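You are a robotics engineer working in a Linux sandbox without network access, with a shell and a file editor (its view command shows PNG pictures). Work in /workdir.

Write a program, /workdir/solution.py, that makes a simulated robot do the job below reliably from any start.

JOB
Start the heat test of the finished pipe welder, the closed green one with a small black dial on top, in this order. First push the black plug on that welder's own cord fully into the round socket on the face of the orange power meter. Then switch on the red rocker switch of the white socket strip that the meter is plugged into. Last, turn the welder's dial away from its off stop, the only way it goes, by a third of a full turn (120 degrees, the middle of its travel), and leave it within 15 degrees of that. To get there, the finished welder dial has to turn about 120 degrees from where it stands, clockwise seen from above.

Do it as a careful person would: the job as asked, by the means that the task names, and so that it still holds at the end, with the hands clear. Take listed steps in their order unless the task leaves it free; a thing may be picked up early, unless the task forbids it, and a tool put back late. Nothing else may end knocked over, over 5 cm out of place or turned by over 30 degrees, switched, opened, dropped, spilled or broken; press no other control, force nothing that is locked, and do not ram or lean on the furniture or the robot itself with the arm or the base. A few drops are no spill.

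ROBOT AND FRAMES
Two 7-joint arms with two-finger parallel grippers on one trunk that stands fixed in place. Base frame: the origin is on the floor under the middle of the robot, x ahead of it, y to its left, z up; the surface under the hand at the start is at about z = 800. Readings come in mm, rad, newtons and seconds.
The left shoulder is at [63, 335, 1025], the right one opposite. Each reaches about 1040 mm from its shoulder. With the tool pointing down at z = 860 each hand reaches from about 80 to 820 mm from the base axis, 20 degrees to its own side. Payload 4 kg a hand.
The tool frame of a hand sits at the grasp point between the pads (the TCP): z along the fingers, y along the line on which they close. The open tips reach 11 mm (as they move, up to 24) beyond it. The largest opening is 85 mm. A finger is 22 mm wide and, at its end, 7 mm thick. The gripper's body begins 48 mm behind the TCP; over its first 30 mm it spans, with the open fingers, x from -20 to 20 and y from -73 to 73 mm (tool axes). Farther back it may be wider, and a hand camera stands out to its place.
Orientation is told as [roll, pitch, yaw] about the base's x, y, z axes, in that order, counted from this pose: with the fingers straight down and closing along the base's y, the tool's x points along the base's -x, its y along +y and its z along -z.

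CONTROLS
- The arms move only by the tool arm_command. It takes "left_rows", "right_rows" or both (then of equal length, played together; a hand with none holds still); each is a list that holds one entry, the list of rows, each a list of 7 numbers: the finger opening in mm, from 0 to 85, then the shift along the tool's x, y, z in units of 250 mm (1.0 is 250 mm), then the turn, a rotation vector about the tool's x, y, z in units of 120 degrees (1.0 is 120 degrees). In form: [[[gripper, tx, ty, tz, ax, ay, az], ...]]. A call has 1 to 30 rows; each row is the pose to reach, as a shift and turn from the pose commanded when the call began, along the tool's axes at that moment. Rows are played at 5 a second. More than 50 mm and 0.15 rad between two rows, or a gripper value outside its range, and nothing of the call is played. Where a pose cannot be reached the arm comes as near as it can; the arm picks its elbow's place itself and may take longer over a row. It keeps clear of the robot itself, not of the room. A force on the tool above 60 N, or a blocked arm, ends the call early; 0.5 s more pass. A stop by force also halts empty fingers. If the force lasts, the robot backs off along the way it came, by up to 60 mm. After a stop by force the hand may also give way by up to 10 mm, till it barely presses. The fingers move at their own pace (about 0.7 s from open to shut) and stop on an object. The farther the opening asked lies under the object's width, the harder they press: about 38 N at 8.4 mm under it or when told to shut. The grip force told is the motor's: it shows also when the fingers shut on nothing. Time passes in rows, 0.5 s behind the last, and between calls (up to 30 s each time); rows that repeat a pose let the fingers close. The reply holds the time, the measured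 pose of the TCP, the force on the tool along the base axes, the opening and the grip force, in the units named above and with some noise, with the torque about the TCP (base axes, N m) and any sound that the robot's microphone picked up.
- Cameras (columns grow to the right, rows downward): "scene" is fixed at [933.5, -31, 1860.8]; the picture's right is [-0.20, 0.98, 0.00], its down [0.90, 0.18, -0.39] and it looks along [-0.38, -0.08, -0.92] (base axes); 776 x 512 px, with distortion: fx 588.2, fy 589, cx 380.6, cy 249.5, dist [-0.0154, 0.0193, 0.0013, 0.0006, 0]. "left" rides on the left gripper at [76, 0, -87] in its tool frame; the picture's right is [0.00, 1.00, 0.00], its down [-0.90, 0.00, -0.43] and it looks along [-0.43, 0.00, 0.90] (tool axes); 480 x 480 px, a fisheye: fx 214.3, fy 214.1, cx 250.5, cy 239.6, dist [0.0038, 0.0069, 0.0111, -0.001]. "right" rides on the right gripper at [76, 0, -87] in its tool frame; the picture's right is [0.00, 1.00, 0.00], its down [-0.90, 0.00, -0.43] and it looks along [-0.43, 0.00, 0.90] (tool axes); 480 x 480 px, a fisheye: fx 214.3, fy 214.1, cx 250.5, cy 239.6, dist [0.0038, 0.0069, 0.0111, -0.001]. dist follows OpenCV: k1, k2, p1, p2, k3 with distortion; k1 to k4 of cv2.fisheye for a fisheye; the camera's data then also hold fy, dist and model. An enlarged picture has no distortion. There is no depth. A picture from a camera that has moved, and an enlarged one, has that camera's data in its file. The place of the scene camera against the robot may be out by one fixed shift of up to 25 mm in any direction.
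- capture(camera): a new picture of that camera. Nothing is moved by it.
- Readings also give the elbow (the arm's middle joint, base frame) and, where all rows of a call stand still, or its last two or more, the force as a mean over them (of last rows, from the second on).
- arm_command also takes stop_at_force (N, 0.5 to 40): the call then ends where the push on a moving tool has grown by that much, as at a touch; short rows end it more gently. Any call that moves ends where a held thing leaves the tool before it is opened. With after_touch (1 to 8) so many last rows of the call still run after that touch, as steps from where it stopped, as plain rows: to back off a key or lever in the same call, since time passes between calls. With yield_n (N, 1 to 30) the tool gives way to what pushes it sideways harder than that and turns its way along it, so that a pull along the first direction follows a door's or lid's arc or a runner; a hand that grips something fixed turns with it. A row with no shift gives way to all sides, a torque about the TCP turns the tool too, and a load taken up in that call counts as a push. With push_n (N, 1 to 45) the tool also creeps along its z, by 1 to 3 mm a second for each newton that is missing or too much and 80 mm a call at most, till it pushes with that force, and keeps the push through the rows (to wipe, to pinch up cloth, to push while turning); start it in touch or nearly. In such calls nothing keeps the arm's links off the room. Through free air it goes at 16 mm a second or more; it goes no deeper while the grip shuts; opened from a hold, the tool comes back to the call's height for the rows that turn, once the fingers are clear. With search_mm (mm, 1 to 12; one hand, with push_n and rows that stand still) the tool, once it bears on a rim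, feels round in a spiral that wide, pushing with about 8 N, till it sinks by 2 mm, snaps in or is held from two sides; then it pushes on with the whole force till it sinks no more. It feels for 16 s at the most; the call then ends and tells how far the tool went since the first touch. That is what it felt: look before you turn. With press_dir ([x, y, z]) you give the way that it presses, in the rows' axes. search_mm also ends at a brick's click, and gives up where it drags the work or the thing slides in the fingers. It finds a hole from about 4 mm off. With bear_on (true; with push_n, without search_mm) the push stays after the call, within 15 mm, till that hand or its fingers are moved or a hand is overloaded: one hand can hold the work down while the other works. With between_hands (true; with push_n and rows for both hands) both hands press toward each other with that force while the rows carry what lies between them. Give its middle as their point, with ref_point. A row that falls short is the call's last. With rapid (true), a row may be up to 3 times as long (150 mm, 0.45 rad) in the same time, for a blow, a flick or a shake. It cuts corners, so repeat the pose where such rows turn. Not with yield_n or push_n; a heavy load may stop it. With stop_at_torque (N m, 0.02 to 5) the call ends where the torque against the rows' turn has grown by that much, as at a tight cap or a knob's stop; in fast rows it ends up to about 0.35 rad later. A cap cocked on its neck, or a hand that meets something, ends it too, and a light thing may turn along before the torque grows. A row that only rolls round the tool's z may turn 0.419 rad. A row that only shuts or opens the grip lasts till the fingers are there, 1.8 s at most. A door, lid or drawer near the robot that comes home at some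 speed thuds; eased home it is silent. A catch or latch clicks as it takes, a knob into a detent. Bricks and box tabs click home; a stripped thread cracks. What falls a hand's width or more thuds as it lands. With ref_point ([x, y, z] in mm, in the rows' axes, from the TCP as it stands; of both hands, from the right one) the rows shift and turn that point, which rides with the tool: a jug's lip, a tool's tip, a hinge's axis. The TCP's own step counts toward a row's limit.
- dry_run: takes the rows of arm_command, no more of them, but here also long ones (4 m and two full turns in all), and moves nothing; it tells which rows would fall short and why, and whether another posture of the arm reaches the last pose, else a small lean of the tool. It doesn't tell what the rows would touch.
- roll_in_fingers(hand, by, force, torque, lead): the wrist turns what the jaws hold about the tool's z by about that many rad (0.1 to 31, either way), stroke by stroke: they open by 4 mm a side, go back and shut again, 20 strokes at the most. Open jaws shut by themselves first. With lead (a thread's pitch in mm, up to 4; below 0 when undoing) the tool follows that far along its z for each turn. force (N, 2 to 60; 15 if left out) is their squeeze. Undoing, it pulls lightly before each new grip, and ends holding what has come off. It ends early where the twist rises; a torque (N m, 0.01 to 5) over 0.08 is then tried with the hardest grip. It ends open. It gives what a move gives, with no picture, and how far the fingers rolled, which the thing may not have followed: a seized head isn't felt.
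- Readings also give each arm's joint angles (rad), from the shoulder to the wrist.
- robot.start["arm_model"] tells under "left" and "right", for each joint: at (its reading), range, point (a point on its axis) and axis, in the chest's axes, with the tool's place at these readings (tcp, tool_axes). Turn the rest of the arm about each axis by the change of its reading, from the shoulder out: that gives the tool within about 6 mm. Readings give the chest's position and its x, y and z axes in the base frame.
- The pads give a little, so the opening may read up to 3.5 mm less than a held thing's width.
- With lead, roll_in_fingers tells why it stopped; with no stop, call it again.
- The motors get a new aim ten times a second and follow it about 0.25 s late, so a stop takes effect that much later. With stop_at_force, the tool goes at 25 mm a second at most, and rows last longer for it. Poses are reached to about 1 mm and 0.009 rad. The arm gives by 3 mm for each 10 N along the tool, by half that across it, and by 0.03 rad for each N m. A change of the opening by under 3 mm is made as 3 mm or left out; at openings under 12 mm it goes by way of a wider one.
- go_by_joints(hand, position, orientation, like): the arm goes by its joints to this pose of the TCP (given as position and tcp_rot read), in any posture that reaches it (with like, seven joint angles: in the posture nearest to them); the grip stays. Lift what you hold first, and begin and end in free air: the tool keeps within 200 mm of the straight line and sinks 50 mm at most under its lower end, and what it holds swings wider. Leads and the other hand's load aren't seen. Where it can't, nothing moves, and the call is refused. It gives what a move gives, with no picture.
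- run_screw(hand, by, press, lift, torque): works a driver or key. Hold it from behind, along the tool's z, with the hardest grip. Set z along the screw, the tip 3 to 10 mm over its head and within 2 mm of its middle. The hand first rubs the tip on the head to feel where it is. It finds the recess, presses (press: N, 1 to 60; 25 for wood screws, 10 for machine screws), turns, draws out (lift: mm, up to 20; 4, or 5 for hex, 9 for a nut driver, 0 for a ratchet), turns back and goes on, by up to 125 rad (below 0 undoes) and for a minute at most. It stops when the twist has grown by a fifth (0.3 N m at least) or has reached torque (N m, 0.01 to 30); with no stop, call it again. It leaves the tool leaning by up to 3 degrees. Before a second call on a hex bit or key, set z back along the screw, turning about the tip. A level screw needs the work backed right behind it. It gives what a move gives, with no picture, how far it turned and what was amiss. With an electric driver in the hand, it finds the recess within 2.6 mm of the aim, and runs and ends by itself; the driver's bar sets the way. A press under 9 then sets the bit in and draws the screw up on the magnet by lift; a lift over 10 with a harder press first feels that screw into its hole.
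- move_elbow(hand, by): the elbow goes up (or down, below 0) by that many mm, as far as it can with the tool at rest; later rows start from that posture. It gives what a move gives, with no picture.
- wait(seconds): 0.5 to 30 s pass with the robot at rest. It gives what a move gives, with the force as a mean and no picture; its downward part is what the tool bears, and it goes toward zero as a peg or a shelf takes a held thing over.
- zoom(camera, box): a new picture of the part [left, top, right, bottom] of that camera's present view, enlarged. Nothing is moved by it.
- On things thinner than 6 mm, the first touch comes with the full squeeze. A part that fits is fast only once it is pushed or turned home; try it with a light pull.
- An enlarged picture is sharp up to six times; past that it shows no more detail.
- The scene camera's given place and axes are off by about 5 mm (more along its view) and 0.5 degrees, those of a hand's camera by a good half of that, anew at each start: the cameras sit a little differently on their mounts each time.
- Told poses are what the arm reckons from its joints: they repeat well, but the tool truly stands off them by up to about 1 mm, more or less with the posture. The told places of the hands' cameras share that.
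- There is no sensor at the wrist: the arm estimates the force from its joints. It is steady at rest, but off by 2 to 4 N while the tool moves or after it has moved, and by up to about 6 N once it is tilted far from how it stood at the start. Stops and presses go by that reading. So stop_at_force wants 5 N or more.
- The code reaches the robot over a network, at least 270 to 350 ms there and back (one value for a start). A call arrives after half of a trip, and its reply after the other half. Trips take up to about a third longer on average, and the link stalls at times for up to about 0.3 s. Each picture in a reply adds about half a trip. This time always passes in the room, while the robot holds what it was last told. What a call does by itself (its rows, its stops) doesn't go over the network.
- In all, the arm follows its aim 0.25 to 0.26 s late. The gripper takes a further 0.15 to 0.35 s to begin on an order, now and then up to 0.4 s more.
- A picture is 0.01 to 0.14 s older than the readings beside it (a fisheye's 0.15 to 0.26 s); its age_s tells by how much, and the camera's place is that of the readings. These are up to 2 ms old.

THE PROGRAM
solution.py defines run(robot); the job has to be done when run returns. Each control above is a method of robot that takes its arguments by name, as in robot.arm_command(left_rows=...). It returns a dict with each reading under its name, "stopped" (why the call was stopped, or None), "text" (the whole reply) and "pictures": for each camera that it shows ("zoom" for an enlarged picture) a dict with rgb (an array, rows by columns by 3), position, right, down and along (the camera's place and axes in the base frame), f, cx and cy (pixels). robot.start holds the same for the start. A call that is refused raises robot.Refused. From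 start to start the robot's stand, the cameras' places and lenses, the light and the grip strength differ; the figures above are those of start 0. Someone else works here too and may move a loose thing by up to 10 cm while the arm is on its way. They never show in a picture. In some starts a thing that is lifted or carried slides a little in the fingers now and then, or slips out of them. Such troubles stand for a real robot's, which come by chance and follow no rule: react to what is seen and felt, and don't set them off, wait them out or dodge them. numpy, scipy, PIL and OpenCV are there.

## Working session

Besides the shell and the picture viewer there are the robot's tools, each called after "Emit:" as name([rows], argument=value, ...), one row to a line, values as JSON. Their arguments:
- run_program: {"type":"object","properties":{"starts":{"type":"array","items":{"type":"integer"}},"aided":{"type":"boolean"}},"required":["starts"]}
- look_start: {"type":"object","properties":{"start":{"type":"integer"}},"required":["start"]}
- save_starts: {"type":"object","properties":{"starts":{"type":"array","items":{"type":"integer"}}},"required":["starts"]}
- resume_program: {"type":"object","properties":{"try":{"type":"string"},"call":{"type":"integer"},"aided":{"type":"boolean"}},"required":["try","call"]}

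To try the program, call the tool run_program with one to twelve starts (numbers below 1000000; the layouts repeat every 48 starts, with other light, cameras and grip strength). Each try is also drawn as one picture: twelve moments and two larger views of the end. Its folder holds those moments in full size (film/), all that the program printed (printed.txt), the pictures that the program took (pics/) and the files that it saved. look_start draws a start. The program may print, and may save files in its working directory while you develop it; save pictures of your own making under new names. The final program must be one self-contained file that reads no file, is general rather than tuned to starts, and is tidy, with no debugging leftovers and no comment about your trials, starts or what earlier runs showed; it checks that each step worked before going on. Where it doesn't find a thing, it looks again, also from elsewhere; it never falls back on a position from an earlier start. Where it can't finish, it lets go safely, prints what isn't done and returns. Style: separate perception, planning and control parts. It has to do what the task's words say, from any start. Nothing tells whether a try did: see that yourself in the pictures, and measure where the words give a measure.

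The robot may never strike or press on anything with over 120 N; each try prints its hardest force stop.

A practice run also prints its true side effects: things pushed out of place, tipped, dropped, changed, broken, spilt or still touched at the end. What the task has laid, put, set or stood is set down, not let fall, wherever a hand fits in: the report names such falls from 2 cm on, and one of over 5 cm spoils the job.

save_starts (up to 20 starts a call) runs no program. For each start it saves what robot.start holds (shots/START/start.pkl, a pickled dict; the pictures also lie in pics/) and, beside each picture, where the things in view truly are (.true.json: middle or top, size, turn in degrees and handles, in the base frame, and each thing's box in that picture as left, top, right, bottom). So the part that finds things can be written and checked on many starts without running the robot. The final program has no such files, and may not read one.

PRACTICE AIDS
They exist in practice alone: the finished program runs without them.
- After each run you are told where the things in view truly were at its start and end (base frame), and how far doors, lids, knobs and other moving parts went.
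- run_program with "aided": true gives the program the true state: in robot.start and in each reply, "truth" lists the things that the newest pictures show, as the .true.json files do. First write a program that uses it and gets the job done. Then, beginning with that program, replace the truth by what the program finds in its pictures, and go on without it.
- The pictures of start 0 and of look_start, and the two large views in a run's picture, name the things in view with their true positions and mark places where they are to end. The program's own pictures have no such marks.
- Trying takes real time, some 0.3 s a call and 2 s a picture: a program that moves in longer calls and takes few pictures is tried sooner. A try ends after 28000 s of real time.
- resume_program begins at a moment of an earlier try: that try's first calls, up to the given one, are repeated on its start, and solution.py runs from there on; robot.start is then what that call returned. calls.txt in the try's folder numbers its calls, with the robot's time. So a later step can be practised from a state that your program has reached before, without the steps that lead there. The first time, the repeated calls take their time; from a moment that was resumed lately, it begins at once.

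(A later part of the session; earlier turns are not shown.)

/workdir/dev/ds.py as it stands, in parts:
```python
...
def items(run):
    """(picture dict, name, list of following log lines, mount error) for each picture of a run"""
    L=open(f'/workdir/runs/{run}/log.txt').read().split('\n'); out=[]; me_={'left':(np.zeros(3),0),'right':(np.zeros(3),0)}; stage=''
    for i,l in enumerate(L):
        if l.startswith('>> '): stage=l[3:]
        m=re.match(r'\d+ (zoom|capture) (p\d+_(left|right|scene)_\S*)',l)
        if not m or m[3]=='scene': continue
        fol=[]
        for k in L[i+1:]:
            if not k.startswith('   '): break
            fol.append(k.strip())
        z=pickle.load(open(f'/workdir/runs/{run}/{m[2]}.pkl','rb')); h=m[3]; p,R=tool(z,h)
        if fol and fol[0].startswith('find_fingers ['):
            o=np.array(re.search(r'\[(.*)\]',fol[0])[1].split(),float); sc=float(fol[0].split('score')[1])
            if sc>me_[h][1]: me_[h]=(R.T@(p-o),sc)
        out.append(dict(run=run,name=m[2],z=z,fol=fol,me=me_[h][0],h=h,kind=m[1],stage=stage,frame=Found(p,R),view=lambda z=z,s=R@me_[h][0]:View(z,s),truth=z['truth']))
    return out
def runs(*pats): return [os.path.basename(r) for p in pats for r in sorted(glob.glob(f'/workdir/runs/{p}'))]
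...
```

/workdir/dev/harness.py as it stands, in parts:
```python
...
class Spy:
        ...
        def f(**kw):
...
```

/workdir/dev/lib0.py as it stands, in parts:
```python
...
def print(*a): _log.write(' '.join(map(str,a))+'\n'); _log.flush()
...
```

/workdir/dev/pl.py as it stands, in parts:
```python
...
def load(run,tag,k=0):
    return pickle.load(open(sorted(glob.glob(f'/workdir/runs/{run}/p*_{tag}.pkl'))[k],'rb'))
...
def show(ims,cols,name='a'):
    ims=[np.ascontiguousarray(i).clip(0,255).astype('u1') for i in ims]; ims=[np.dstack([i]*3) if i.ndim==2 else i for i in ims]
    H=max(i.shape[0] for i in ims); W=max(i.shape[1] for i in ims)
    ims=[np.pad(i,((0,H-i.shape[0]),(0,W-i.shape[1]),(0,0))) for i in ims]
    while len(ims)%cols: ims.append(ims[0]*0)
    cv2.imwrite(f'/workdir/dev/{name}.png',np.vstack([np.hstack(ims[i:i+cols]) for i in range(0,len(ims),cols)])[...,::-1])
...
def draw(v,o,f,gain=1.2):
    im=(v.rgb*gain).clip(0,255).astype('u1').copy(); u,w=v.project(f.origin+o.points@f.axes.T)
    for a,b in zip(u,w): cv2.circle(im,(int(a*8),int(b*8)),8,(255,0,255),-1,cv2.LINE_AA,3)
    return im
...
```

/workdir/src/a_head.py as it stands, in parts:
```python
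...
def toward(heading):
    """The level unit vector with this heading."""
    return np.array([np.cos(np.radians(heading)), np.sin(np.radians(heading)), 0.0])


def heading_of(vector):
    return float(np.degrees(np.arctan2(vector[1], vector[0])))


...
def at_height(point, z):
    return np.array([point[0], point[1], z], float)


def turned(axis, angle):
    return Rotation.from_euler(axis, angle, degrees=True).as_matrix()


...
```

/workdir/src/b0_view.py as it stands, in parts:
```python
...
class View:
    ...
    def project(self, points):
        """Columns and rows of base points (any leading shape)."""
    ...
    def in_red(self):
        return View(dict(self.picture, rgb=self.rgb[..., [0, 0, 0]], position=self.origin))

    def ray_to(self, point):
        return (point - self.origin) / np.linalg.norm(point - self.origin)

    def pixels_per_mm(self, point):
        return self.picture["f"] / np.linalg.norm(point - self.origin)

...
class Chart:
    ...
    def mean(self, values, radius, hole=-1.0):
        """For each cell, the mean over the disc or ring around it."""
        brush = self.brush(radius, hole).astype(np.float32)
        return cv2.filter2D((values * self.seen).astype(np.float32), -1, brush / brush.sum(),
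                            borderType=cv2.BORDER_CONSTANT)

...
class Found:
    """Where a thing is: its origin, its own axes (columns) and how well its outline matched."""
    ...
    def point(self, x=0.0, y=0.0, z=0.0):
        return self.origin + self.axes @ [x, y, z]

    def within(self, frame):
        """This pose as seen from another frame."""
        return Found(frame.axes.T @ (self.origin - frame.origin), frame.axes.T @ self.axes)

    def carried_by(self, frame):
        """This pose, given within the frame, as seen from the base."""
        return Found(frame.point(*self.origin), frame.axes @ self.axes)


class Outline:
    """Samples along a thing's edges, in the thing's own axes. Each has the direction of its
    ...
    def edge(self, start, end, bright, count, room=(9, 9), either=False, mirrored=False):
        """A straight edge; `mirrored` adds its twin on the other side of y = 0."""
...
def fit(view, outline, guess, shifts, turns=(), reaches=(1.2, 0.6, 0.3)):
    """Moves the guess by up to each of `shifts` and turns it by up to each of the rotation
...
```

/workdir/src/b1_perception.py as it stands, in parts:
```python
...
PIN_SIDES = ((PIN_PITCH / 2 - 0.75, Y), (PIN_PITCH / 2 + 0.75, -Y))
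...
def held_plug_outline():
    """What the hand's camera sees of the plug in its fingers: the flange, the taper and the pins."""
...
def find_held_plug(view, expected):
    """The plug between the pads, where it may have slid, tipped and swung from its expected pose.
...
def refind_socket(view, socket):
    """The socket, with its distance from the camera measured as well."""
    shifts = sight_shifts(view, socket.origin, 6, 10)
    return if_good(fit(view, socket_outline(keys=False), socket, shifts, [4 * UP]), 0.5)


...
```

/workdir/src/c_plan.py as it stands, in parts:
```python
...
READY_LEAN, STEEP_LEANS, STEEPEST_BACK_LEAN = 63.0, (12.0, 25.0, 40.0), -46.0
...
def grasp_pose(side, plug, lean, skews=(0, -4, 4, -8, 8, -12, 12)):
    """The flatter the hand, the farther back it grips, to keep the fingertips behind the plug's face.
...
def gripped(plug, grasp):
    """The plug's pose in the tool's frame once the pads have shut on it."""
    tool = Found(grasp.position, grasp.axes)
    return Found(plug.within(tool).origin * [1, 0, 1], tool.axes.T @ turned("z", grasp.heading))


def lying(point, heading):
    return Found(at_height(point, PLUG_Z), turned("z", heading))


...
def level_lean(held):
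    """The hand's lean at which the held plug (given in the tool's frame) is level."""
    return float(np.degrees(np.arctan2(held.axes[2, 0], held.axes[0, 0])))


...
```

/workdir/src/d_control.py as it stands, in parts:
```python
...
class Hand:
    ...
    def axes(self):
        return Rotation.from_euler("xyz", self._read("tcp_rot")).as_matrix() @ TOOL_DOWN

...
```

Emit:
run_program(starts=[20,21,23,24,27,28,29,30], aided=true)

```text
start 20: the program ran to its end; ended at 93 s after 52 calls; force stops 0; side effects: test plug is still touched; picture: runs/023_start20/film.png
truly, at the start (base frame, mm): finished welder plug middle [687.0, -265.0, 808.0], turned -2.0 degrees; power meter middle [505.0, 354.0, 832.0], turned -67.0 degrees; socket strip switch middle [625.0, 346.0, 826.0], turned to -11.0 degrees (shut -11.0, open 11.0); finished welder dial middle [666.0, -387.0, 853.0], turned to 0.0 degrees (shut 0.0, open 240.0); splice sleeve middle [418.0, 213.0, 827.0], turned -23.0 degrees; long red lamp lead middle [402.0, 216.0, 825.0]; cord blue core middle [409.0, 197.0, 823.0]; cord brown core middle [361.0, 207.0, 823.0]; short lead sleeve middle [369.0, 255.0, 829.0], turned -22.0 degrees; thermostat capillary middle [350.0, 209.0, 824.0]; short red lamp lead middle [364.0, 247.0, 826.0]; brown core sleeve middle [340.0, 215.0, 823.0], turned 152.0 degrees; meter mode key middle [474.0, 362.0, 858.0], slid to -0.0 (shut 0.0, open 2.0); wide sleeve middle [449.0, 149.0, 801.0], turned -14.0 degrees; wide sleeve middle [437.0, 128.0, 801.0], turned -137.0 degrees; wide sleeve middle [468.0, 139.0, 801.0], turned -76.0 degrees
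truly, at the end (base frame, mm): finished welder plug middle [499.0, 364.0, 930.0], turned -67.0 degrees; power meter middle [505.0, 354.0, 832.0], turned -67.0 degrees; socket strip switch middle [625.0, 346.0, 826.0], turned to -11.0 degrees (shut -11.0, open 11.0); finished welder dial middle [666.0, -387.0, 853.0], turned to 0.0 degrees (shut 0.0, open 240.0); meter hold key middle [490.0, 369.0, 858.0], slid to -0.0 (shut 0.0, open 2.0); meter light key middle [506.0, 376.0, 858.0], slid to -0.0 (shut 0.0, open 2.0); meter mode key middle [474.0, 362.0, 858.0], slid to -0.0 (shut 0.0, open 2.0); meter reset key middle [522.0, 383.0, 858.0], slid to -0.0 (shut 0.0, open 2.0); solder wire middle [444.0, 425.0, 820.0]; soldering iron plug middle [587.0, 334.0, 836.0], turned -67.0 degrees; thin sleeve middle [444.0, 360.0, 802.0], turned -97.0 degrees; thin sleeve middle [458.0, 332.0, 802.0], turned -153.0 degrees; thin sleeve middle [465.0, 319.0, 802.0], turned -161.0 degrees; bossed heat sink middle [433.0, 424.0, 809.0], turned 45.0 degrees; flat heat sink middle [480.0, 484.0, 830.0], turned 5.0 degrees; short self-tapping screw middle [480.0, 281.0, 802.0], turned -173.0 degrees
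truly, parts that move: socket strip switch turns from -11 (shut) to 11 (open) degrees: -11 at the start, -11 to -11 on the way, -11 at the end; finished welder dial turns from 0 (shut) to 240 (open) degrees: 0 at the start, 0 to 0 on the way, 0 at the end; meter mode key slides from 0 (shut) to 2 (open) mm: -0 at the start, -0 to -0 on the way, -0 at the end; meter hold key slides from 0 (shut) to 2 (open) mm: -0 at the start, -0 to -0 on the way, -0 at the end; meter light key slides from 0 (shut) to 2 (open) mm: -0 at the start, -0 to -0 on the way, -0 at the end; meter reset key slides from 0 (shut) to 2 (open) mm: -0 at the start, -0 to -0 on the way, -0 at the end
Not done: push the plug into the meter, switch the strip on, turn the dial.

start 21: the program ran to its end; ended at 92 s after 52 calls; force stops 0; side effects: test plug is still touched; picture: runs/023_start21/film.png
truly, at the start (base frame, mm): finished welder plug middle [737.0, -265.0, 808.0], turned -2.0 degrees; power meter middle [555.0, 354.0, 832.0], turned -67.0 degrees; socket strip switch middle [675.0, 346.0, 826.0], turned to -11.0 degrees (shut -11.0, open 11.0); finished welder dial middle [716.0, -387.0, 853.0], turned to 0.0 degrees (shut 0.0, open 240.0); long red lamp lead middle [452.0, 216.0, 825.0]; splice sleeve middle [468.0, 213.0, 827.0], turned -23.0 degrees; thermostat capillary middle [400.0, 209.0, 824.0]; cord blue core middle [459.0, 197.0, 823.0]; cord brown core middle [411.0, 207.0, 823.0]; brown core sleeve middle [390.0, 215.0, 823.0], turned 152.0 degrees; short lead sleeve middle [419.0, 255.0, 829.0], turned -22.0 degrees; short red lamp lead middle [414.0, 247.0, 826.0]; thermostat middle [385.0, 143.0, 815.0], turned 87.0 degrees; half-built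 pipe welder middle [389.0, 222.0, 820.0], turned -73.0 degrees; cord grommet middle [466.0, 106.0, 808.0], turned -76.0 degrees; wide sleeve middle [487.0, 128.0, 801.0], turned -137.0 degrees
truly, at the end (base frame, mm): 
truly, parts that move: socket strip switch turns from -11 (shut) to 11 (open) degrees: -11 at the start, -11 to -11 on the way, -11 at the end; finished welder dial turns from 0 (shut) to 240 (open) degrees: 0 at the start, 0 to 0 on the way, 0 at the end; meter hold key slides from 0 (shut) to 2 (open) mm: -0 at the start, -0 to -0 on the way, -0 at the end; meter reset key slides from 0 (shut) to 2 (open) mm: -0 at the start, -0 to -0 on the way, -0 at the end; meter mode key slides from 0 (shut) to 2 (open) mm: -0 at the start, -0 to -0 on the way, -0 at the end; meter light key slides from 0 (shut) to 2 (open) mm: -0 at the start, -0 to -0 on the way, -0 at the end
Not done: push the plug into the meter, switch the strip on, turn the dial.

start 23: the program ran to its end; ended at 99 s after 52 calls; force stops 0; side effects: test plug is still touched; picture: runs/023_start23/film.png
truly, at the start (base frame, mm): finished welder plug middle [737.0, -315.0, 808.0], turned -2.0 degrees; power meter middle [555.0, 304.0, 832.0], turned -66.0 degrees; socket strip switch middle [675.0, 296.0, 826.0], turned to -11.0 degrees (shut -11.0, open 11.0); finished welder dial middle [716.0, -437.0, 853.0], turned to 0.0 degrees (shut 0.0, open 240.0); cordless screwdriver middle [392.0, -295.0, 816.0], turned -88.0 degrees; screwdriver cross bit middle [389.0, -205.0, 816.0], turned to -0.0 degrees (shut 0.0, open 360.0); finished welder flex middle [506.0, -397.0, 804.0]; short lead sleeve middle [419.0, 205.0, 829.0], turned -22.0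 degrees; short red lamp lead middle [414.0, 197.0, 826.0]; long red lamp lead middle [452.0, 167.0, 825.0]; splice sleeve middle [468.0, 163.0, 827.0], turned -23.0 degrees; thermostat capillary middle [400.0, 159.0, 824.0]; cord brown core middle [411.0, 157.0, 823.0]; brown core sleeve middle [390.0, 165.0, 823.0], turned 152.0 degrees; cord blue core middle [459.0, 148.0, 823.0]; long-nose pliers moving arm middle [415.0, -150.0, 805.0], turned to 0.0 degrees (shut 0.0, open -14.0)
truly, at the end (base frame, mm): 
truly, parts that move: socket strip switch turns from -11 (shut) to 11 (open) degrees: -11 at the start, -11 to -11 on the way, -11 at the end; finished welder dial turns from 0 (shut) to 240 (open) degrees: 0 at the start, 0 to 0 on the way, 0 at the end; screwdriver cross bit turns from 0 (shut) to 360 (open) degrees: -0 at the start, -0 to -0 on the way, -0 at the end; long-nose pliers moving arm turns from 0 (shut) to -14 (open) degrees: 0 at the start, 0 to 0 on the way, 0 at the end; meter mode key slides from 0 (shut) to 2 (open) mm: -0 at the start, -0 to -0 on the way, -0 at the end; meter hold key slides from 0 (shut) to 2 (open) mm: -0 at the start, -0 to -0 on the way, -0 at the end; meter light key slides from 0 (shut) to 2 (open) mm: -0 at the start, -0 to -0 on the way, -0 at the end; meter reset key slides from 0 (shut) to 2 (open) mm: -0 at the start, -0 to -0 on the way, -0 at the end
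Not done: push the plug into the meter, switch the strip on, turn the dial.

start 24: the program ran to its end; ended at 95 s after 52 calls; force stops 0; side effects: test plug is still touched; picture: runs/023_start24/film.png
truly, at the start (base frame, mm): finished welder plug middle [787.0, -315.0, 808.0], turned -2.0 degrees; power meter middle [605.0, 304.0, 832.0], turned -67.0 degrees; socket strip switch middle [725.0, 296.0, 826.0], turned to -11.0 degrees (shut -11.0, open 11.0); finished welder dial middle [766.0, -437.0, 853.0], turned to 0.0 degrees (shut 0.0, open 240.0); short lead sleeve middle [469.0, 205.0, 829.0], turned -22.0 degrees; short red lamp lead middle [464.0, 197.0, 826.0]; thermostat capillary middle [450.0, 159.0, 824.0]; brown core sleeve middle [440.0, 165.0, 823.0], turned 152.0 degrees; cord brown core middle [461.0, 157.0, 823.0]; rubber band middle [441.0, 245.0, 822.0]; long red lamp lead middle [502.0, 166.0, 825.0]; half-built pipe welder middle [439.0, 172.0, 820.0], turned -73.0 degrees; splice sleeve middle [518.0, 163.0, 827.0], turned -23.0 degrees; cord blue core middle [509.0, 147.0, 823.0]; bubble wrap middle [438.0, 272.0, 820.0], its own corners [[442.0, 319.0, 817.0], [462.0, 245.0, 827.0], [480.0, 233.0, 826.0], [450.0, 315.0, 809.0]], 44% lying open; thermostat middle [435.0, 93.0, 815.0], turned 87.0 degrees
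truly, at the end (base frame, mm): 
truly, parts that move: socket strip switch turns from -11 (shut) to 11 (open) degrees: -11 at the start, -11 to -11 on the way, -11 at the end; finished welder dial turns from 0 (shut) to 240 (open) degrees: 0 at the start, 0 to 0 on the way, 0 at the end; meter mode key slides from 0 (shut) to 2 (open) mm: -0 at the start, -0 to -0 on the way, -0 at the end; meter hold key slides from 0 (shut) to 2 (open) mm: -0 at the start, -0 to -0 on the way, -0 at the end; meter light key slides from 0 (shut) to 2 (open) mm: -0 at the start, -0 to -0 on the way, -0 at the end; meter reset key slides from 0 (shut) to 2 (open) mm: -0 at the start, -0 to -0 on the way, -0 at the end
Not done: push the plug into the meter, switch the strip on, turn the dial.

start 27: the program ran to its end; ended at 96 s after 52 calls; force stops 0; side effects: test plug is still touched; picture: runs/023_start27/film.png
truly, at the start (base frame, mm): finished welder plug middle [737.0, -265.0, 808.0], turned -2.0 degrees; power meter middle [555.0, 354.0, 832.0], turned -67.0 degrees; socket strip switch middle [675.0, 346.0, 826.0], turned to -11.0 degrees (shut -11.0, open 11.0); finished welder dial middle [716.0, -387.0, 853.0], turned to 0.0 degrees (shut 0.0, open 240.0); splice sleeve middle [468.0, 213.0, 827.0], turned -23.0 degrees; cord blue core middle [459.0, 197.0, 823.0]; long red lamp lead middle [452.0, 216.0, 825.0]; thermostat capillary middle [400.0, 209.0, 824.0]; cord brown core middle [411.0, 207.0, 823.0]; thermostat middle [385.0, 143.0, 815.0], turned 87.0 degrees; cord grommet middle [466.0, 106.0, 808.0], turned -76.0 degrees; wide sleeve middle [487.0, 128.0, 801.0], turned -137.0 degrees; half-built pipe welder middle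 [389.0, 222.0, 820.0], turned -73.0 degrees; wide sleeve middle [499.0, 149.0, 801.0], turned -14.0 degrees; wide sleeve middle [518.0, 139.0, 801.0], turned -76.0 degrees; rubber band middle [391.0, 295.0, 822.0]
truly, at the end (base frame, mm): 
truly, parts that move: socket strip switch turns from -11 (shut) to 11 (open) degrees: -11 at the start, -11 to -11 on the way, -11 at the end; finished welder dial turns from 0 (shut) to 240 (open) degrees: 0 at the start, 0 to 0 on the way, 0 at the end; meter mode key slides from 0 (shut) to 2 (open) mm: -0 at the start, -0 to -0 on the way, -0 at the end; meter hold key slides from 0 (shut) to 2 (open) mm: -0 at the start, -0 to -0 on the way, -0 at the end; meter light key slides from 0 (shut) to 2 (open) mm: -0 at the start, -0 to -0 on the way, -0 at the end; meter reset key slides from 0 (shut) to 2 (open) mm: -0 at the start, -0 to -0 on the way, -0 at the end
Not done: push the plug into the meter, switch the strip on, turn the dial.

start 28: the program ran to its end; ended at 95 s after 53 calls; force stops 0; side effects: test plug is still touched; picture: runs/023_start28/film.png
truly, at the start (base frame, mm): finished welder plug middle [787.0, -265.0, 808.0], turned -2.0 degrees; power meter middle [605.0, 354.0, 832.0], turned -67.0 degrees; socket strip switch middle [725.0, 346.0, 826.0], turned to -11.0 degrees (shut -11.0, open 11.0); finished welder dial middle [766.0, -387.0, 853.0], turned to 0.0 degrees (shut 0.0, open 240.0); thermostat capillary middle [450.0, 209.0, 824.0]; brown core sleeve middle [440.0, 215.0, 823.0], turned 152.0 degrees; short lead sleeve middle [469.0, 255.0, 829.0], turned -22.0 degrees; cord brown core middle [461.0, 207.0, 823.0]; short red lamp lead middle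 [464.0, 247.0, 826.0]; long red lamp lead middle [502.0, 216.0, 825.0]; half-built pipe welder middle [439.0, 222.0, 820.0], turned -73.0 degrees; rubber band middle [441.0, 295.0, 822.0]; splice sleeve middle [518.0, 213.0, 827.0], turned -23.0 degrees; cord blue core middle [509.0, 197.0, 823.0]; thermostat middle [435.0, 143.0, 815.0], turned 87.0 degrees; bubble wrap middle [438.0, 322.0, 820.0], its own corners [[442.0, 369.0, 817.0], [462.0, 295.0, 827.0], [480.0, 283.0, 826.0], [450.0, 365.0, 809.0]], 44% lying open
truly, at the end (base frame, mm): 
truly, parts that move: socket strip switch turns from -11 (shut) to 11 (open) degrees: -11 at the start, -11 to -11 on the way, -11 at the end; finished welder dial turns from 0 (shut) to 240 (open) degrees: 0 at the start, 0 to 0 on the way, 0 at the end; meter mode key slides from 0 (shut) to 2 (open) mm: -0 at the start, -0 to -0 on the way, -0 at the end; meter hold key slides from 0 (shut) to 2 (open) mm: -0 at the start, -0 to -0 on the way, -0 at the end; meter light key slides from 0 (shut) to 2 (open) mm: -0 at the start, -0 to -0 on the way, -0 at the end; meter reset key slides from 0 (shut) to 2 (open) mm: -0 at the start, -0 to -0 on the way, -0 at the end
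Not done: push the plug into the meter, switch the strip on, turn the dial.

start 29: the program ran to its end; ended at 95 s after 52 calls; force stops 0; side effects: test plug is still touched; picture: runs/023_start29/film.png
truly, at the start (base frame, mm): finished welder plug middle [737.0, -315.0, 808.0], turned -2.0 degrees; power meter middle [555.0, 304.0, 832.0], turned -67.0 degrees; socket strip switch middle [675.0, 296.0, 826.0], turned to -11.0 degrees (shut -11.0, open 11.0); finished welder dial middle [716.0, -437.0, 853.0], turned to 0.0 degrees (shut 0.0, open 240.0); screwdriver cross bit middle [389.0, -205.0, 816.0], turned to -0.0 degrees (shut 0.0, open 360.0); thermostat capillary middle [400.0, 159.0, 824.0]; brown core sleeve middle [390.0, 165.0, 823.0], turned 152.0 degrees; cord brown core middle [411.0, 157.0, 823.0]; short lead sleeve middle [419.0, 205.0, 829.0], turned -22.0 degrees; short red lamp lead middle [414.0, 197.0, 826.0]; cordless screwdriver middle [392.0, -295.0, 816.0], turned -88.0 degrees; long red lamp lead middle [452.0, 166.0, 825.0]; cord blue core middle [459.0, 147.0, 823.0]; splice sleeve middle [468.0, 163.0, 827.0], turned -23.0 degrees; thermostat middle [385.0, 93.0, 815.0], turned 87.0 degrees; half-built pipe welder middle [389.0, 172.0, 820.0], turned -73.0 degrees
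truly, at the end (base frame, mm): 
truly, parts that move: socket strip switch turns from -11 (shut) to 11 (open) degrees: -11 at the start, -11 to -11 on the way, -11 at the end; finished welder dial turns from 0 (shut) to 240 (open) degrees: 0 at the start, 0 to 0 on the way, 0 at the end; screwdriver cross bit turns from 0 (shut) to 360 (open) degrees: -0 at the start, -0 to -0 on the way, -0 at the end; meter mode key slides from 0 (shut) to 2 (open) mm: -0 at the start, -0 to -0 on the way, -0 at the end; meter hold key slides from 0 (shut) to 2 (open) mm: -0 at the start, -0 to -0 on the way, -0 at the end; meter light key slides from 0 (shut) to 2 (open) mm: -0 at the start, -0 to -0 on the way, -0 at the end; meter reset key slides from 0 (shut) to 2 (open) mm: -0 at the start, -0 to -0 on the way, -0 at the end
Not done: push the plug into the meter, switch the strip on, turn the dial.

start 30: the program ran to its end; ended at 94 s after 52 calls; force stops 0; side effects: test plug is still touched; picture: runs/023_start30/film.png
truly, at the start (base frame, mm): finished welder plug middle [687.0, -265.0, 808.0], turned -2.0 degrees; power meter middle [505.0, 354.0, 832.0], turned -67.0 degrees; socket strip switch middle [625.0, 346.0, 826.0], turned to -11.0 degrees (shut -11.0, open 11.0); finished welder dial middle [666.0, -387.0, 853.0], turned to 0.0 degrees (shut 0.0, open 240.0); long red lamp lead middle [402.0, 216.0, 825.0]; cord brown core middle [361.0, 207.0, 823.0]; thermostat capillary middle [350.0, 209.0, 824.0]; half-built pipe welder middle [339.0, 222.0, 820.0], turned -73.0 degrees; rubber band middle [341.0, 295.0, 822.0]; wide sleeve middle [449.0, 149.0, 801.0], turned -14.0 degrees; thermostat middle [335.0, 143.0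, 815.0], turned 87.0 degrees; stiff green lamp lead middle [501.0, 173.0, 804.0], turned -88.0 degrees; wide sleeve middle [437.0, 128.0, 801.0], turned -137.0 degrees; wide sleeve middle [468.0, 139.0, 801.0], turned -76.0 degrees; stiff green lamp lead middle [525.0, 202.0, 803.0], turned -90.0 degrees; wide sleeve middle [464.0, 279.0, 801.0], turned -95.0 degrees
truly, at the end (base frame, mm): 
truly, parts that move: socket strip switch turns from -11 (shut) to 11 (open) degrees: -11 at the start, -11 to -11 on the way, -11 at the end; finished welder dial turns from 0 (shut) to 240 (open) degrees: 0 at the start, 0 to 0 on the way, 0 at the end; meter light key slides from 0 (shut) to 2 (open) mm: -0 at the start, -0 to -0 on the way, -0 at the end; meter hold key slides from 0 (shut) to 2 (open) mm: -0 at the start, -0 to -0 on the way, -0 at the end; meter reset key slides from 0 (shut) to 2 (open) mm: -0 at the start, -0 to -0 on the way, -0 at the end; meter mode key slides from 0 (shut) to 2 (open) mm: -0 at the start, -0 to -0 on the way, -0 at the end
Not done: push the plug into the meter, switch the strip on, turn the dial.
```

```bash
cd /workdir; sed -i 's#(p\\d+_(left|right|scene)_\\S\*)#(p\\d+_(left|right|scene)_\\S*) (\\d+)#; s#kind=m\[1\],#kind=m[1],fresh=int(m[4])>0,#' dev/ds.py; cat > dev/t_held6.py <<'E'
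exec(open('/workdir/dev/ds.py').read())
from multiprocessing import Pool
its=[it for r in runs('023*') for it in items(r)]
def nominal():
    p=lying(np.array([650,-200,0]),10); return gripped(p,grasp_pose('left',p,READY_LEAN,skews=(0,)))
if_good=lambda f,l:f
if len(sys.argv)>1: exec(open(sys.argv[1]).read())
def one(k):
    it=its[k]; v=it['view'](); t0=time.time(); f=find_held_plug(v,nominal().carried_by(it['frame'])); t=it['truth']['finished welder plug']
    w=f.within(it['frame']); pitch=90-level_lean(w); y=it['frame'].axes[:,1]; lean=np.degrees(np.arctan2(it['frame'].axes[:,2]@toward(heading_of(y)+90),-it['frame'].axes[2,2]))
    return dict(k=k,run=it['run'],tag=it['name'].split('_',2)[2],sc=f.score,pitch=pitch,tp=t['tilt']-lean if it['fresh'] else np.nan,tip=w.point(16),yaw=np.degrees(w.axes[1,0]),dt=time.time()-t0,f=f)
with Pool(2) as P: R=P.map(one,[k for k,it in enumerate(its) if 'held' in it['name']])
pickle.dump([(r['k'],r['f'].origin,r['f'].axes) for r in R],open('/tmp/fits.pkl','wb'))
print([r['tag'] for r in R[:7]],np.mean([r['dt'] for r in R]))
for run in sorted({r['run'] for r in R}):
    S=[r for r in R if r['run']==run]
    print(run,'sc',[int(100*r['sc']) for r in S],'pitch',np.array([r['pitch'] for r in S]),'true',np.round([r['tp'] for r in S]),'yaw',np.array([r['yaw'] for r in S]))
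    print('      tip x',np.array([r['tip'][0] for r in S]),'z',np.array([r['tip'][2] for r in S]))
E
OMP_NUM_THREADS=1 python dev/t_held6.py
```

```text
['held15_5', 'held15_0', 'held20_12', 'held25_8', 'held12_3', 'held30_15', 'held45_25'] 8.051736588988986
023_start20 sc [73, 77, 71, 62, 73, 62, 54] pitch [28.  28.4 28.9 35.  27.3 33.6 29.7] true [28. 28. 28. 28. 28. 28. 28.] yaw [ 1.3  1.3  1.2 -0.3  1.1 -0.3 -1.9]
      tip x [13.8 14.5 14.5 15.5 14.4 14.5 12.7] z [50.4 50.6 50.5 52.8 50.5 52.8 54.2]
023_start21 sc [74, 71, 73, 73, 79, 58, 58] pitch [41.1 37.9 39.4 38.4 38.9 29.8 31.6] true [37. 37. 37. 37. 37. 37. nan] yaw [ 0.3  0.1  0.1 -0.   0.4 -0.3  2.5]
      tip x [17.6 16.9 17.  16.4 17.1 13.5 12.9] z [48.7 49.5 50.  50.1 48.8 51.3 52.8]
023_start23 sc [78, 80, 73, 63, 78, 58, 59] pitch [27.3 27.5 28.1 27.6 27.1 39.  29.6] true [30. 30. 29. 29. 29. 30. nan] yaw [-1.7 -1.7 -1.6 -2.5 -1.7 -2.5 -0.1]
      tip x [13.2 13.7 13.3 12.4 13.7 16.1 12. ] z [50.7 50.4 50.7 52.8 50.5 52.  54.2]
023_start24 sc [79, 86, 77, 77, 80, 73, 60] pitch [28.  27.8 29.3 28.8 28.3 29.8 20.5] true [32. 31. 31. 31. 31. 31. nan] yaw [-3.3 -4.  -3.1 -3.1 -3.  -3.   0.5]
      tip x [14.3 15.1 14.5 14.3 14.7 14.3 12.5] z [50.  48.6 50.7 51.2 49.9 51.3 49.9]
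023_start27 sc [75, 77, 76, 64, 77, 63, 54] pitch [28.8 28.5 29.1 38.4 28.2 29.2 34.1] true [28. 28. 28. nan 28. nan nan] yaw [ 0.4  0.5  1.3  0.1  1.3  0.4 -1.4]
      tip x [12.5 12.7 13.  15.7 12.7 12.1 13.4] z [52.6 52.3 50.9 51.8 51.2 53.1 54.2]
023_start28 sc [81, 79, 75, 70, 79, 67, 54] pitch [27.2 27.3 28.1 27.8 27.1 28.6 28.8] true [27. 27. 27. 28. 27. 27. 27.] yaw [ 1.1  0.1  1.1  0.1  1.1  0.1 -2.5]
      tip x [12.6 11.6 12.7 12.1 12.9 12.  11.8] z [50.5 52.9 51.2 52.9 50.  53.3 53.9]
023_start29 sc [79, 80, 70, 61, 76, 61, 62] pitch [27.3 27.6 29.2 28.7 27.2 17.5 35.7] true [29. 29. 29. 29. 30. 30. nan] yaw [-1.8 -1.6 -2.8 -2.5 -1.6  0.3 -0.3]
      tip x [11.4 11.4 10.8 10.9 10.9  6.7 12.5] z [52.  52.1 54.9 55.  52.4 55.1 55.3]
023_start30 sc [74, 76, 70, 64, 71, 62, 53] pitch [27.5 27.8 28.8 28.6 27.8 29.8 26.1] true [28. 28. nan nan 28. nan nan] yaw [ 0.7  0.6  0.6  0.6  0.6 -0.   2.2]
      tip x [13.9 13.7 13.8 13.7 14.  13.5 11.5] z [53.5 54.  54.3 54.7 53.6 56.  57.1]
```

```bash
cd /workdir; cat > dev/t_held7.py <<'E'
exec(open('/workdir/dev/ds.py').read())
its=[it for r in runs('023*') for it in items(r)]
F={k:Found(o,a) for k,o,a in pickle.load(open('/tmp/fits.pkl','rb'))}
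ims=[]; E=[]
for k,f in F.items():
    it=its[k]
    if 'sock' not in its[min(k+1,len(its)-1)]['name'] or not it['fresh']: continue
    t=it['truth']; S0=Found(at_height(np.array(t['power meter']['centre'])+[5.3,-15.3,0],857),turned('z',-66.5))
    s=refind_socket(its[k+1]['view'](),S0)
    meas=Found(f.point(16),np.eye(3)).within(s).origin
    tip=np.array(t['finished welder plug']['centre'])+28*f.axes[:,0]
    tru=Found(tip,np.eye(3)).within(S0).origin
    E.append(meas-tru); print(it['run'],it['name'][10:],'meas',meas,'true',tru,'err',meas-tru,'socket err',s.within(S0).origin,f'{s.score:.2f}')
    if 'held15_5' in it['name']:
        v=it['view'](); im=draw(v.in_red(),held_plug_outline(),f,1.3); u,w=v.project(f.point(-5)); sc=v.pixels_per_mm(f.origin)
        ims.append(cv2.resize(cv2.getRectSubPix(im,(int(36*sc),int(60*sc)),(float(u),float(w))),(300,500)))
print(np.mean(E,0),np.std(E,0))
show(ims,4)
E
python dev/t_held7.py
```

```text
023_start20 held15_5 meas [-6.2  0.8 13.9] true [-7.6  0.1 16. ] err [ 1.5  0.7 -2.1] socket err [-3.2 -0.8 -0.2] 0.90
023_start20 held15_0 meas [-1.9  0.6 14.6] true [-4.3  0.8 17. ] err [ 2.4 -0.1 -2.4] socket err [-3.5 -0.7 -0.1] 0.92
023_start20 held12_3 meas [-4.4  0.7 10.2] true [-5.9  0.5 12. ] err [ 1.5  0.2 -1.8] socket err [-3.4 -0.7 -0.3] 0.81
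023_start21 held15_5 meas [-12.4   0.1  14.1] true [-14.8   0.   16.8] err [ 2.4  0.1 -2.7] socket err [-1.9 -0.8 -0.7] 0.85
023_start21 held15_0 meas [-5.9  0.3 14.4] true [-8.9  0.2 17.5] err [ 3.   0.1 -3.1] socket err [-2.9 -0.6  0. ] 0.86
023_start21 held12_3 meas [-9.1 -0.1 11.4] true [-12.   -0.7  13.6] err [ 2.8  0.6 -2.2] socket err [-2.5 -0.8 -0.5] 0.83
023_start23 held15_5 meas [-4.6 -0.9 13.4] true [-7.3 -1.4 16. ] err [ 2.7  0.4 -2.6] socket err [-3.4 -0.   1.3] 0.89
023_start23 held15_0 meas [ 0.  -0.7 13. ] true [-1.6 -0.6 15. ] err [ 1.6 -0.1 -2. ] socket err [-3.   0.1  1. ] 0.93
023_start23 held12_3 meas [-2.6 -0.8  9.8] true [-4.7 -1.2 12. ] err [ 2.1  0.3 -2.2] socket err [-3.4  0.1  1. ] 0.82
023_start24 held15_5 meas [-7.8 -1.6 14. ] true [-9.4 -1.4 15.1] err [ 1.5 -0.2 -1. ] socket err [-3.4 -0.1  0.2] 0.82
023_start24 held15_0 meas [-4.  -2.4 15. ] true [-3.3 -3.2 15.1] err [-0.7  0.8 -0.1] socket err [-3.1 -0.1  0.1] 0.96
023_start24 held12_3 meas [-6.1 -1.6  9.6] true [-7.8 -2.1 11.1] err [ 1.7  0.4 -1.4] socket err [-3.9 -0.1  0.5] 0.74
023_start27 held15_5 meas [-7.1  0.6 15.5] true [-9.8  0.5 18. ] err [ 2.7  0.1 -2.5] socket err [-4.3  0.4 -1.7] 0.90
023_start27 held15_0 meas [-2.8  0.6 14.5] true [-6.4  0.3 17. ] err [ 3.6  0.3 -2.5] socket err [-4.3  0.1 -1.5] 0.92
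023_start27 held12_3 meas [-6.7  0.8 12.2] true [-8.5  0.5 14. ] err [ 1.8  0.3 -1.8] socket err [-4.6  0.3 -1.5] 0.82
023_start28 held15_5 meas [-5.6 -0.1 14.3] true [-7.5 -0.8 16. ] err [ 1.9  0.7 -1.7] socket err [-3.3 -0.8 -0.1] 0.88
023_start28 held15_0 meas [-0.4 -0.2 12.9] true [-3.4 -1.2 16. ] err [ 3.   1.  -3.1] socket err [-2.6 -0.9 -0.4] 0.88
023_start28 held12_3 meas [-4.3 -0.4 11.6] true [-5.2 -0.8 13. ] err [ 1.   0.4 -1.4] socket err [-2.7 -0.9 -0.3] 0.81
023_start29 held15_5 meas [-6.7 -1.8 15.5] true [-8.6 -1.9 17. ] err [ 1.9  0.1 -1.5] socket err [-2.4 -0.7 -1.4] 0.94
023_start29 held15_0 meas [-2.4 -0.7 15.4] true [-3.9 -0.7 17. ] err [ 1.5 -0.  -1.7] socket err [-2.1 -0.7 -1.4] 0.96
023_start29 held12_3 meas [-4.3 -2.4 12.2] true [-6.6 -2.8 14. ] err [ 2.3  0.4 -1.9] socket err [-2.5 -0.6 -1.1] 0.87
023_start30 held15_5 meas [-5.   0.5 13.1] true [-7.3 -0.1 15. ] err [ 2.3  0.6 -1.9] socket err [-2.5 -0.6 -0.4] 0.78
023_start30 held15_0 meas [-0.9  0.1 12.6] true [-3.  -0.1 15. ] err [ 2.2  0.2 -2.4] socket err [-2.1 -0.7 -0.6] 0.83
023_start30 held12_3 meas [-3.9 -0.   9.5] true [-5.7 -0.9 12. ] err [ 1.8  0.9 -2.5] socket err [-2.3 -0.5 -0.7] 0.77
[ 2.   0.3 -2. ] [0.8 0.3 0.7]
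```

View /workdir/dev/a.png

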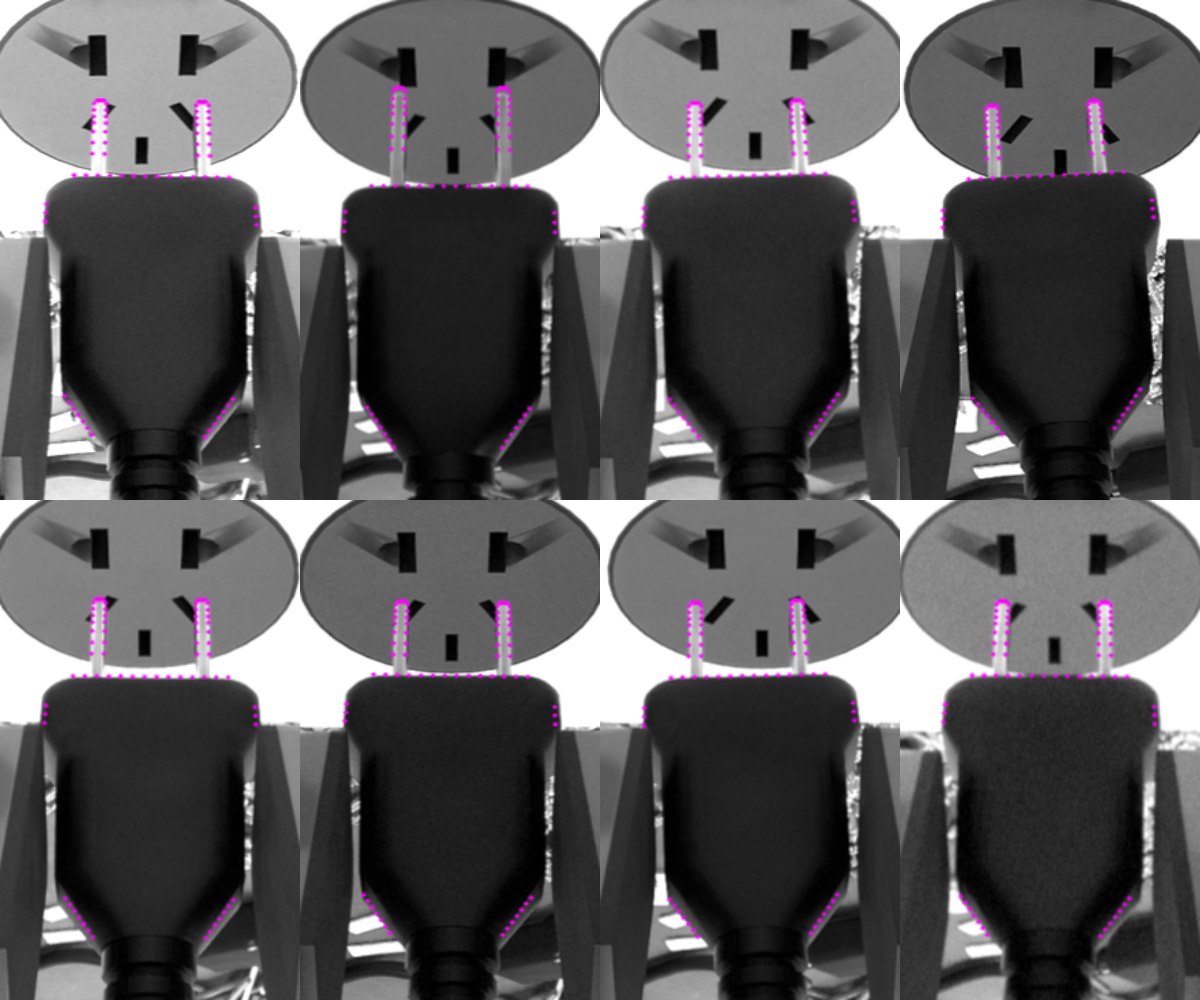

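```bash
cd /workdir; cat > dev/t_held8.py <<'E'
exec(open('/workdir/dev/ds.py').read())
from multiprocessing import Pool
its=[it for r in runs('023*') for it in items(r)]
F={k:Found(o,a) for k,o,a in pickle.load(open('/tmp/fits.pkl','rb'))}
D=[]
for k,f in F.items():
    it=its[k]
    if 'sock' not in its[min(k+1,len(its)-1)]['name'] or not it['fresh']: continue
    t=it['truth']; S0=Found(at_height(np.array(t['power meter']['centre'])+[5.3,-15.3,0],857),turned('z',-66.5))
    s=refind_socket(its[k+1]['view'](),S0); y=it['frame'].axes[:,1]
    D.append((it['view'](),f,s,S0,np.array(t['finished welder plug']['centre']),t['finished welder plug']['tilt']))
def outline(zi=2.8,fl=12,t0=9.3,t1=5.7,tip=14.8,top=2.8,n=7,side=0):
    o=(Outline().edge([0,-9.5,8],[0,9.5,8],X,14).edge([-1.5,fl,5],[-5,fl,5],Y,3,mirrored=True).edge([-23,t0,0],[-28,t1,0],Y,n,mirrored=True).edge([tip,5.8,top],[tip,6.9,top],-X,5,mirrored=True))
    if side: o.edge([-12,10.2,0],[-20,10.1,0],Y,side,room=(9,0.8),mirrored=True)
    for (y,inward),z in zip(PIN_SIDES,(zi,top)):
        o.edge([tip-4,y,z],[tip,y,z],inward,4,room=(9,0.7),mirrored=True); o.edge([tip-9,y,z],[tip-4,y,z],inward,3,room=(9,0.7),either=True,mirrored=True)
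    return o
def ev(kw):
    E=[];o=outline(**kw)
    for v,f,s,S0,c,tilt in D:
        ray=v.ray_to(f.origin); a=f.axes[:,1]
        g=fit(v.in_red(),o,f,[0.8*a,0.8*np.cross(ray,a),8*ray],[6*a,1.5*f.axes[:,2]],(0.9,0.5,0.25))
        e=Found(g.point(16),np.eye(3)).within(s).origin-Found(c+28*g.axes[:,0],np.eye(3)).within(S0).origin
        E.append([*e,np.degrees(np.arccos(-g.axes[2,0]))-tilt,100*g.score])
    return f'{kw} mean {np.mean(E,0)} sd {np.std(E,0)}'
with Pool(2) as P: print('\n'.join(P.map(ev,eval(sys.argv[1]))))
E
OMP_NUM_THREADS=1 python dev/t_held8.py "[{},dict(zi=-3),dict(zi=0),dict(t0=9.8,t1=6.2),dict(t0=9.8,t1=6.2,zi=-3),dict(t0=9.8,t1=6.2,zi=-3,fl=11.8),dict(t0=9.8,t1=6.2,zi=0,fl=11.8),dict(t0=9.8,t1=6.2,zi=0,fl=11.8,side=4),dict(t0=10.1,t1=6.5,zi=-3,fl=11.8),dict(t0=9.8,t1=5.7,zi=-3,fl=11.8)]"
```

```text
{} mean [ 2.   0.3 -2.   0.3 77.8] sd [0.7 0.3 0.5 1.2 3.3]
{'zi': -3} mean [ 1.6  0.3 -1.8  1.2 72.3] sd [1.  0.3 0.8 2.6 4.2]
{'zi': 0} mean [ 1.9  0.3 -1.9  0.8 76.9] sd [0.7 0.3 0.6 2.2 3.7]
{'t0': 9.8, 't1': 6.2} mean [ 3.2  0.3 -2.9  0.7 75.2] sd [1.  0.4 0.8 1.6 4. ]
{'t0': 9.8, 't1': 6.2, 'zi': -3} mean [ 3.   0.3 -2.7  1.5 68.2] sd [1.2 0.3 1.  2.7 5. ]
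{'t0': 9.8, 't1': 6.2, 'zi': -3, 'fl': 11.8} mean [ 2.4  0.3 -2.4  1.3 66.7] sd [1.7 0.4 1.3 2.7 4.9]
{'t0': 9.8, 't1': 6.2, 'zi': 0, 'fl': 11.8} mean [ 2.9  0.3 -2.7  1.4 71.8] sd [1.  0.4 0.8 2.6 4.6]
{'t0': 9.8, 't1': 6.2, 'zi': 0, 'fl': 11.8, 'side': 4} mean [ 2.3  0.4 -2.3  1.  71.5] sd [1.5 0.4 1.1 2.3 4.8]
{'t0': 10.1, 't1': 6.5, 'zi': -3, 'fl': 11.8} mean [ 2.8  0.4 -2.6  1.2 63.3] sd [2.2 0.3 1.5 2.8 4.8]
{'t0': 9.8, 't1': 5.7, 'zi': -3, 'fl': 11.8} mean [ 1.6  0.4 -1.8  1.3 70.1] sd [1.1 0.4 0.9 2.6 4.7]
```

```bash
cd /workdir; OMP_NUM_THREADS=1 python dev/t_held8.py "[dict(t0=9,t1=5.4),dict(t0=8.7,t1=5.1),dict(t0=9,t1=5.0),dict(t0=8.7,t1=4.7),dict(t0=9.3,t1=5.1),dict(t0=9,t1=5.2,fl=11.8),dict(t0=8.8,t1=5,fl=11.8,zi=1.5),dict(t0=8.8,t1=5,fl=11.8,zi=1.5,side=4),dict(t0=9,t1=5.2,n=4),dict(t0=8.4,t1=4.6,fl=11.8)]"
```

```text
{'t0': 9, 't1': 5.4} mean [ 1.5  0.4 -1.6  0.1 79. ] sd [0.8 0.3 0.7 1.1 3. ]
{'t0': 8.7, 't1': 5.1} mean [ 1.1  0.5 -1.3  0.1 80.1] sd [0.9 0.3 0.8 0.9 3.1]
{'t0': 9, 't1': 5.0} mean [ 1.1  0.4 -1.4  0.1 79.2] sd [0.8 0.3 0.7 1.  3. ]
{'t0': 8.7, 't1': 4.7} mean [ 0.7  0.5 -1.1 -0.1 79.9] sd [0.8 0.3 0.7 0.6 3.1]
{'t0': 9.3, 't1': 5.1} mean [ 1.2  0.4 -1.4  0.1 78.4] sd [0.6 0.3 0.5 1.1 3.1]
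{'t0': 9, 't1': 5.2, 'fl': 11.8} mean [ 1.2  0.4 -1.4  0.  77.4] sd [0.7 0.4 0.7 1.  3. ]
{'t0': 8.8, 't1': 5, 'fl': 11.8, 'zi': 1.5} mean [ 0.8  0.5 -1.1  0.3 78.1] sd [0.9 0.3 0.9 1.6 3.2]
{'t0': 8.8, 't1': 5, 'fl': 11.8, 'zi': 1.5, 'side': 4} mean [ 1.   0.6 -1.3  0.4 79.7] sd [1.  0.3 0.9 1.4 2.8]
{'t0': 9, 't1': 5.2, 'n': 4} mean [ 1.1  0.4 -1.3  0.1 78.7] sd [0.7 0.3 0.6 1.  3.4]
{'t0': 8.4, 't1': 4.6, 'fl': 11.8} mean [ 0.3  0.6 -0.8 -0.1 79.3] sd [0.5 0.3 0.4 0.5 3. ]
```

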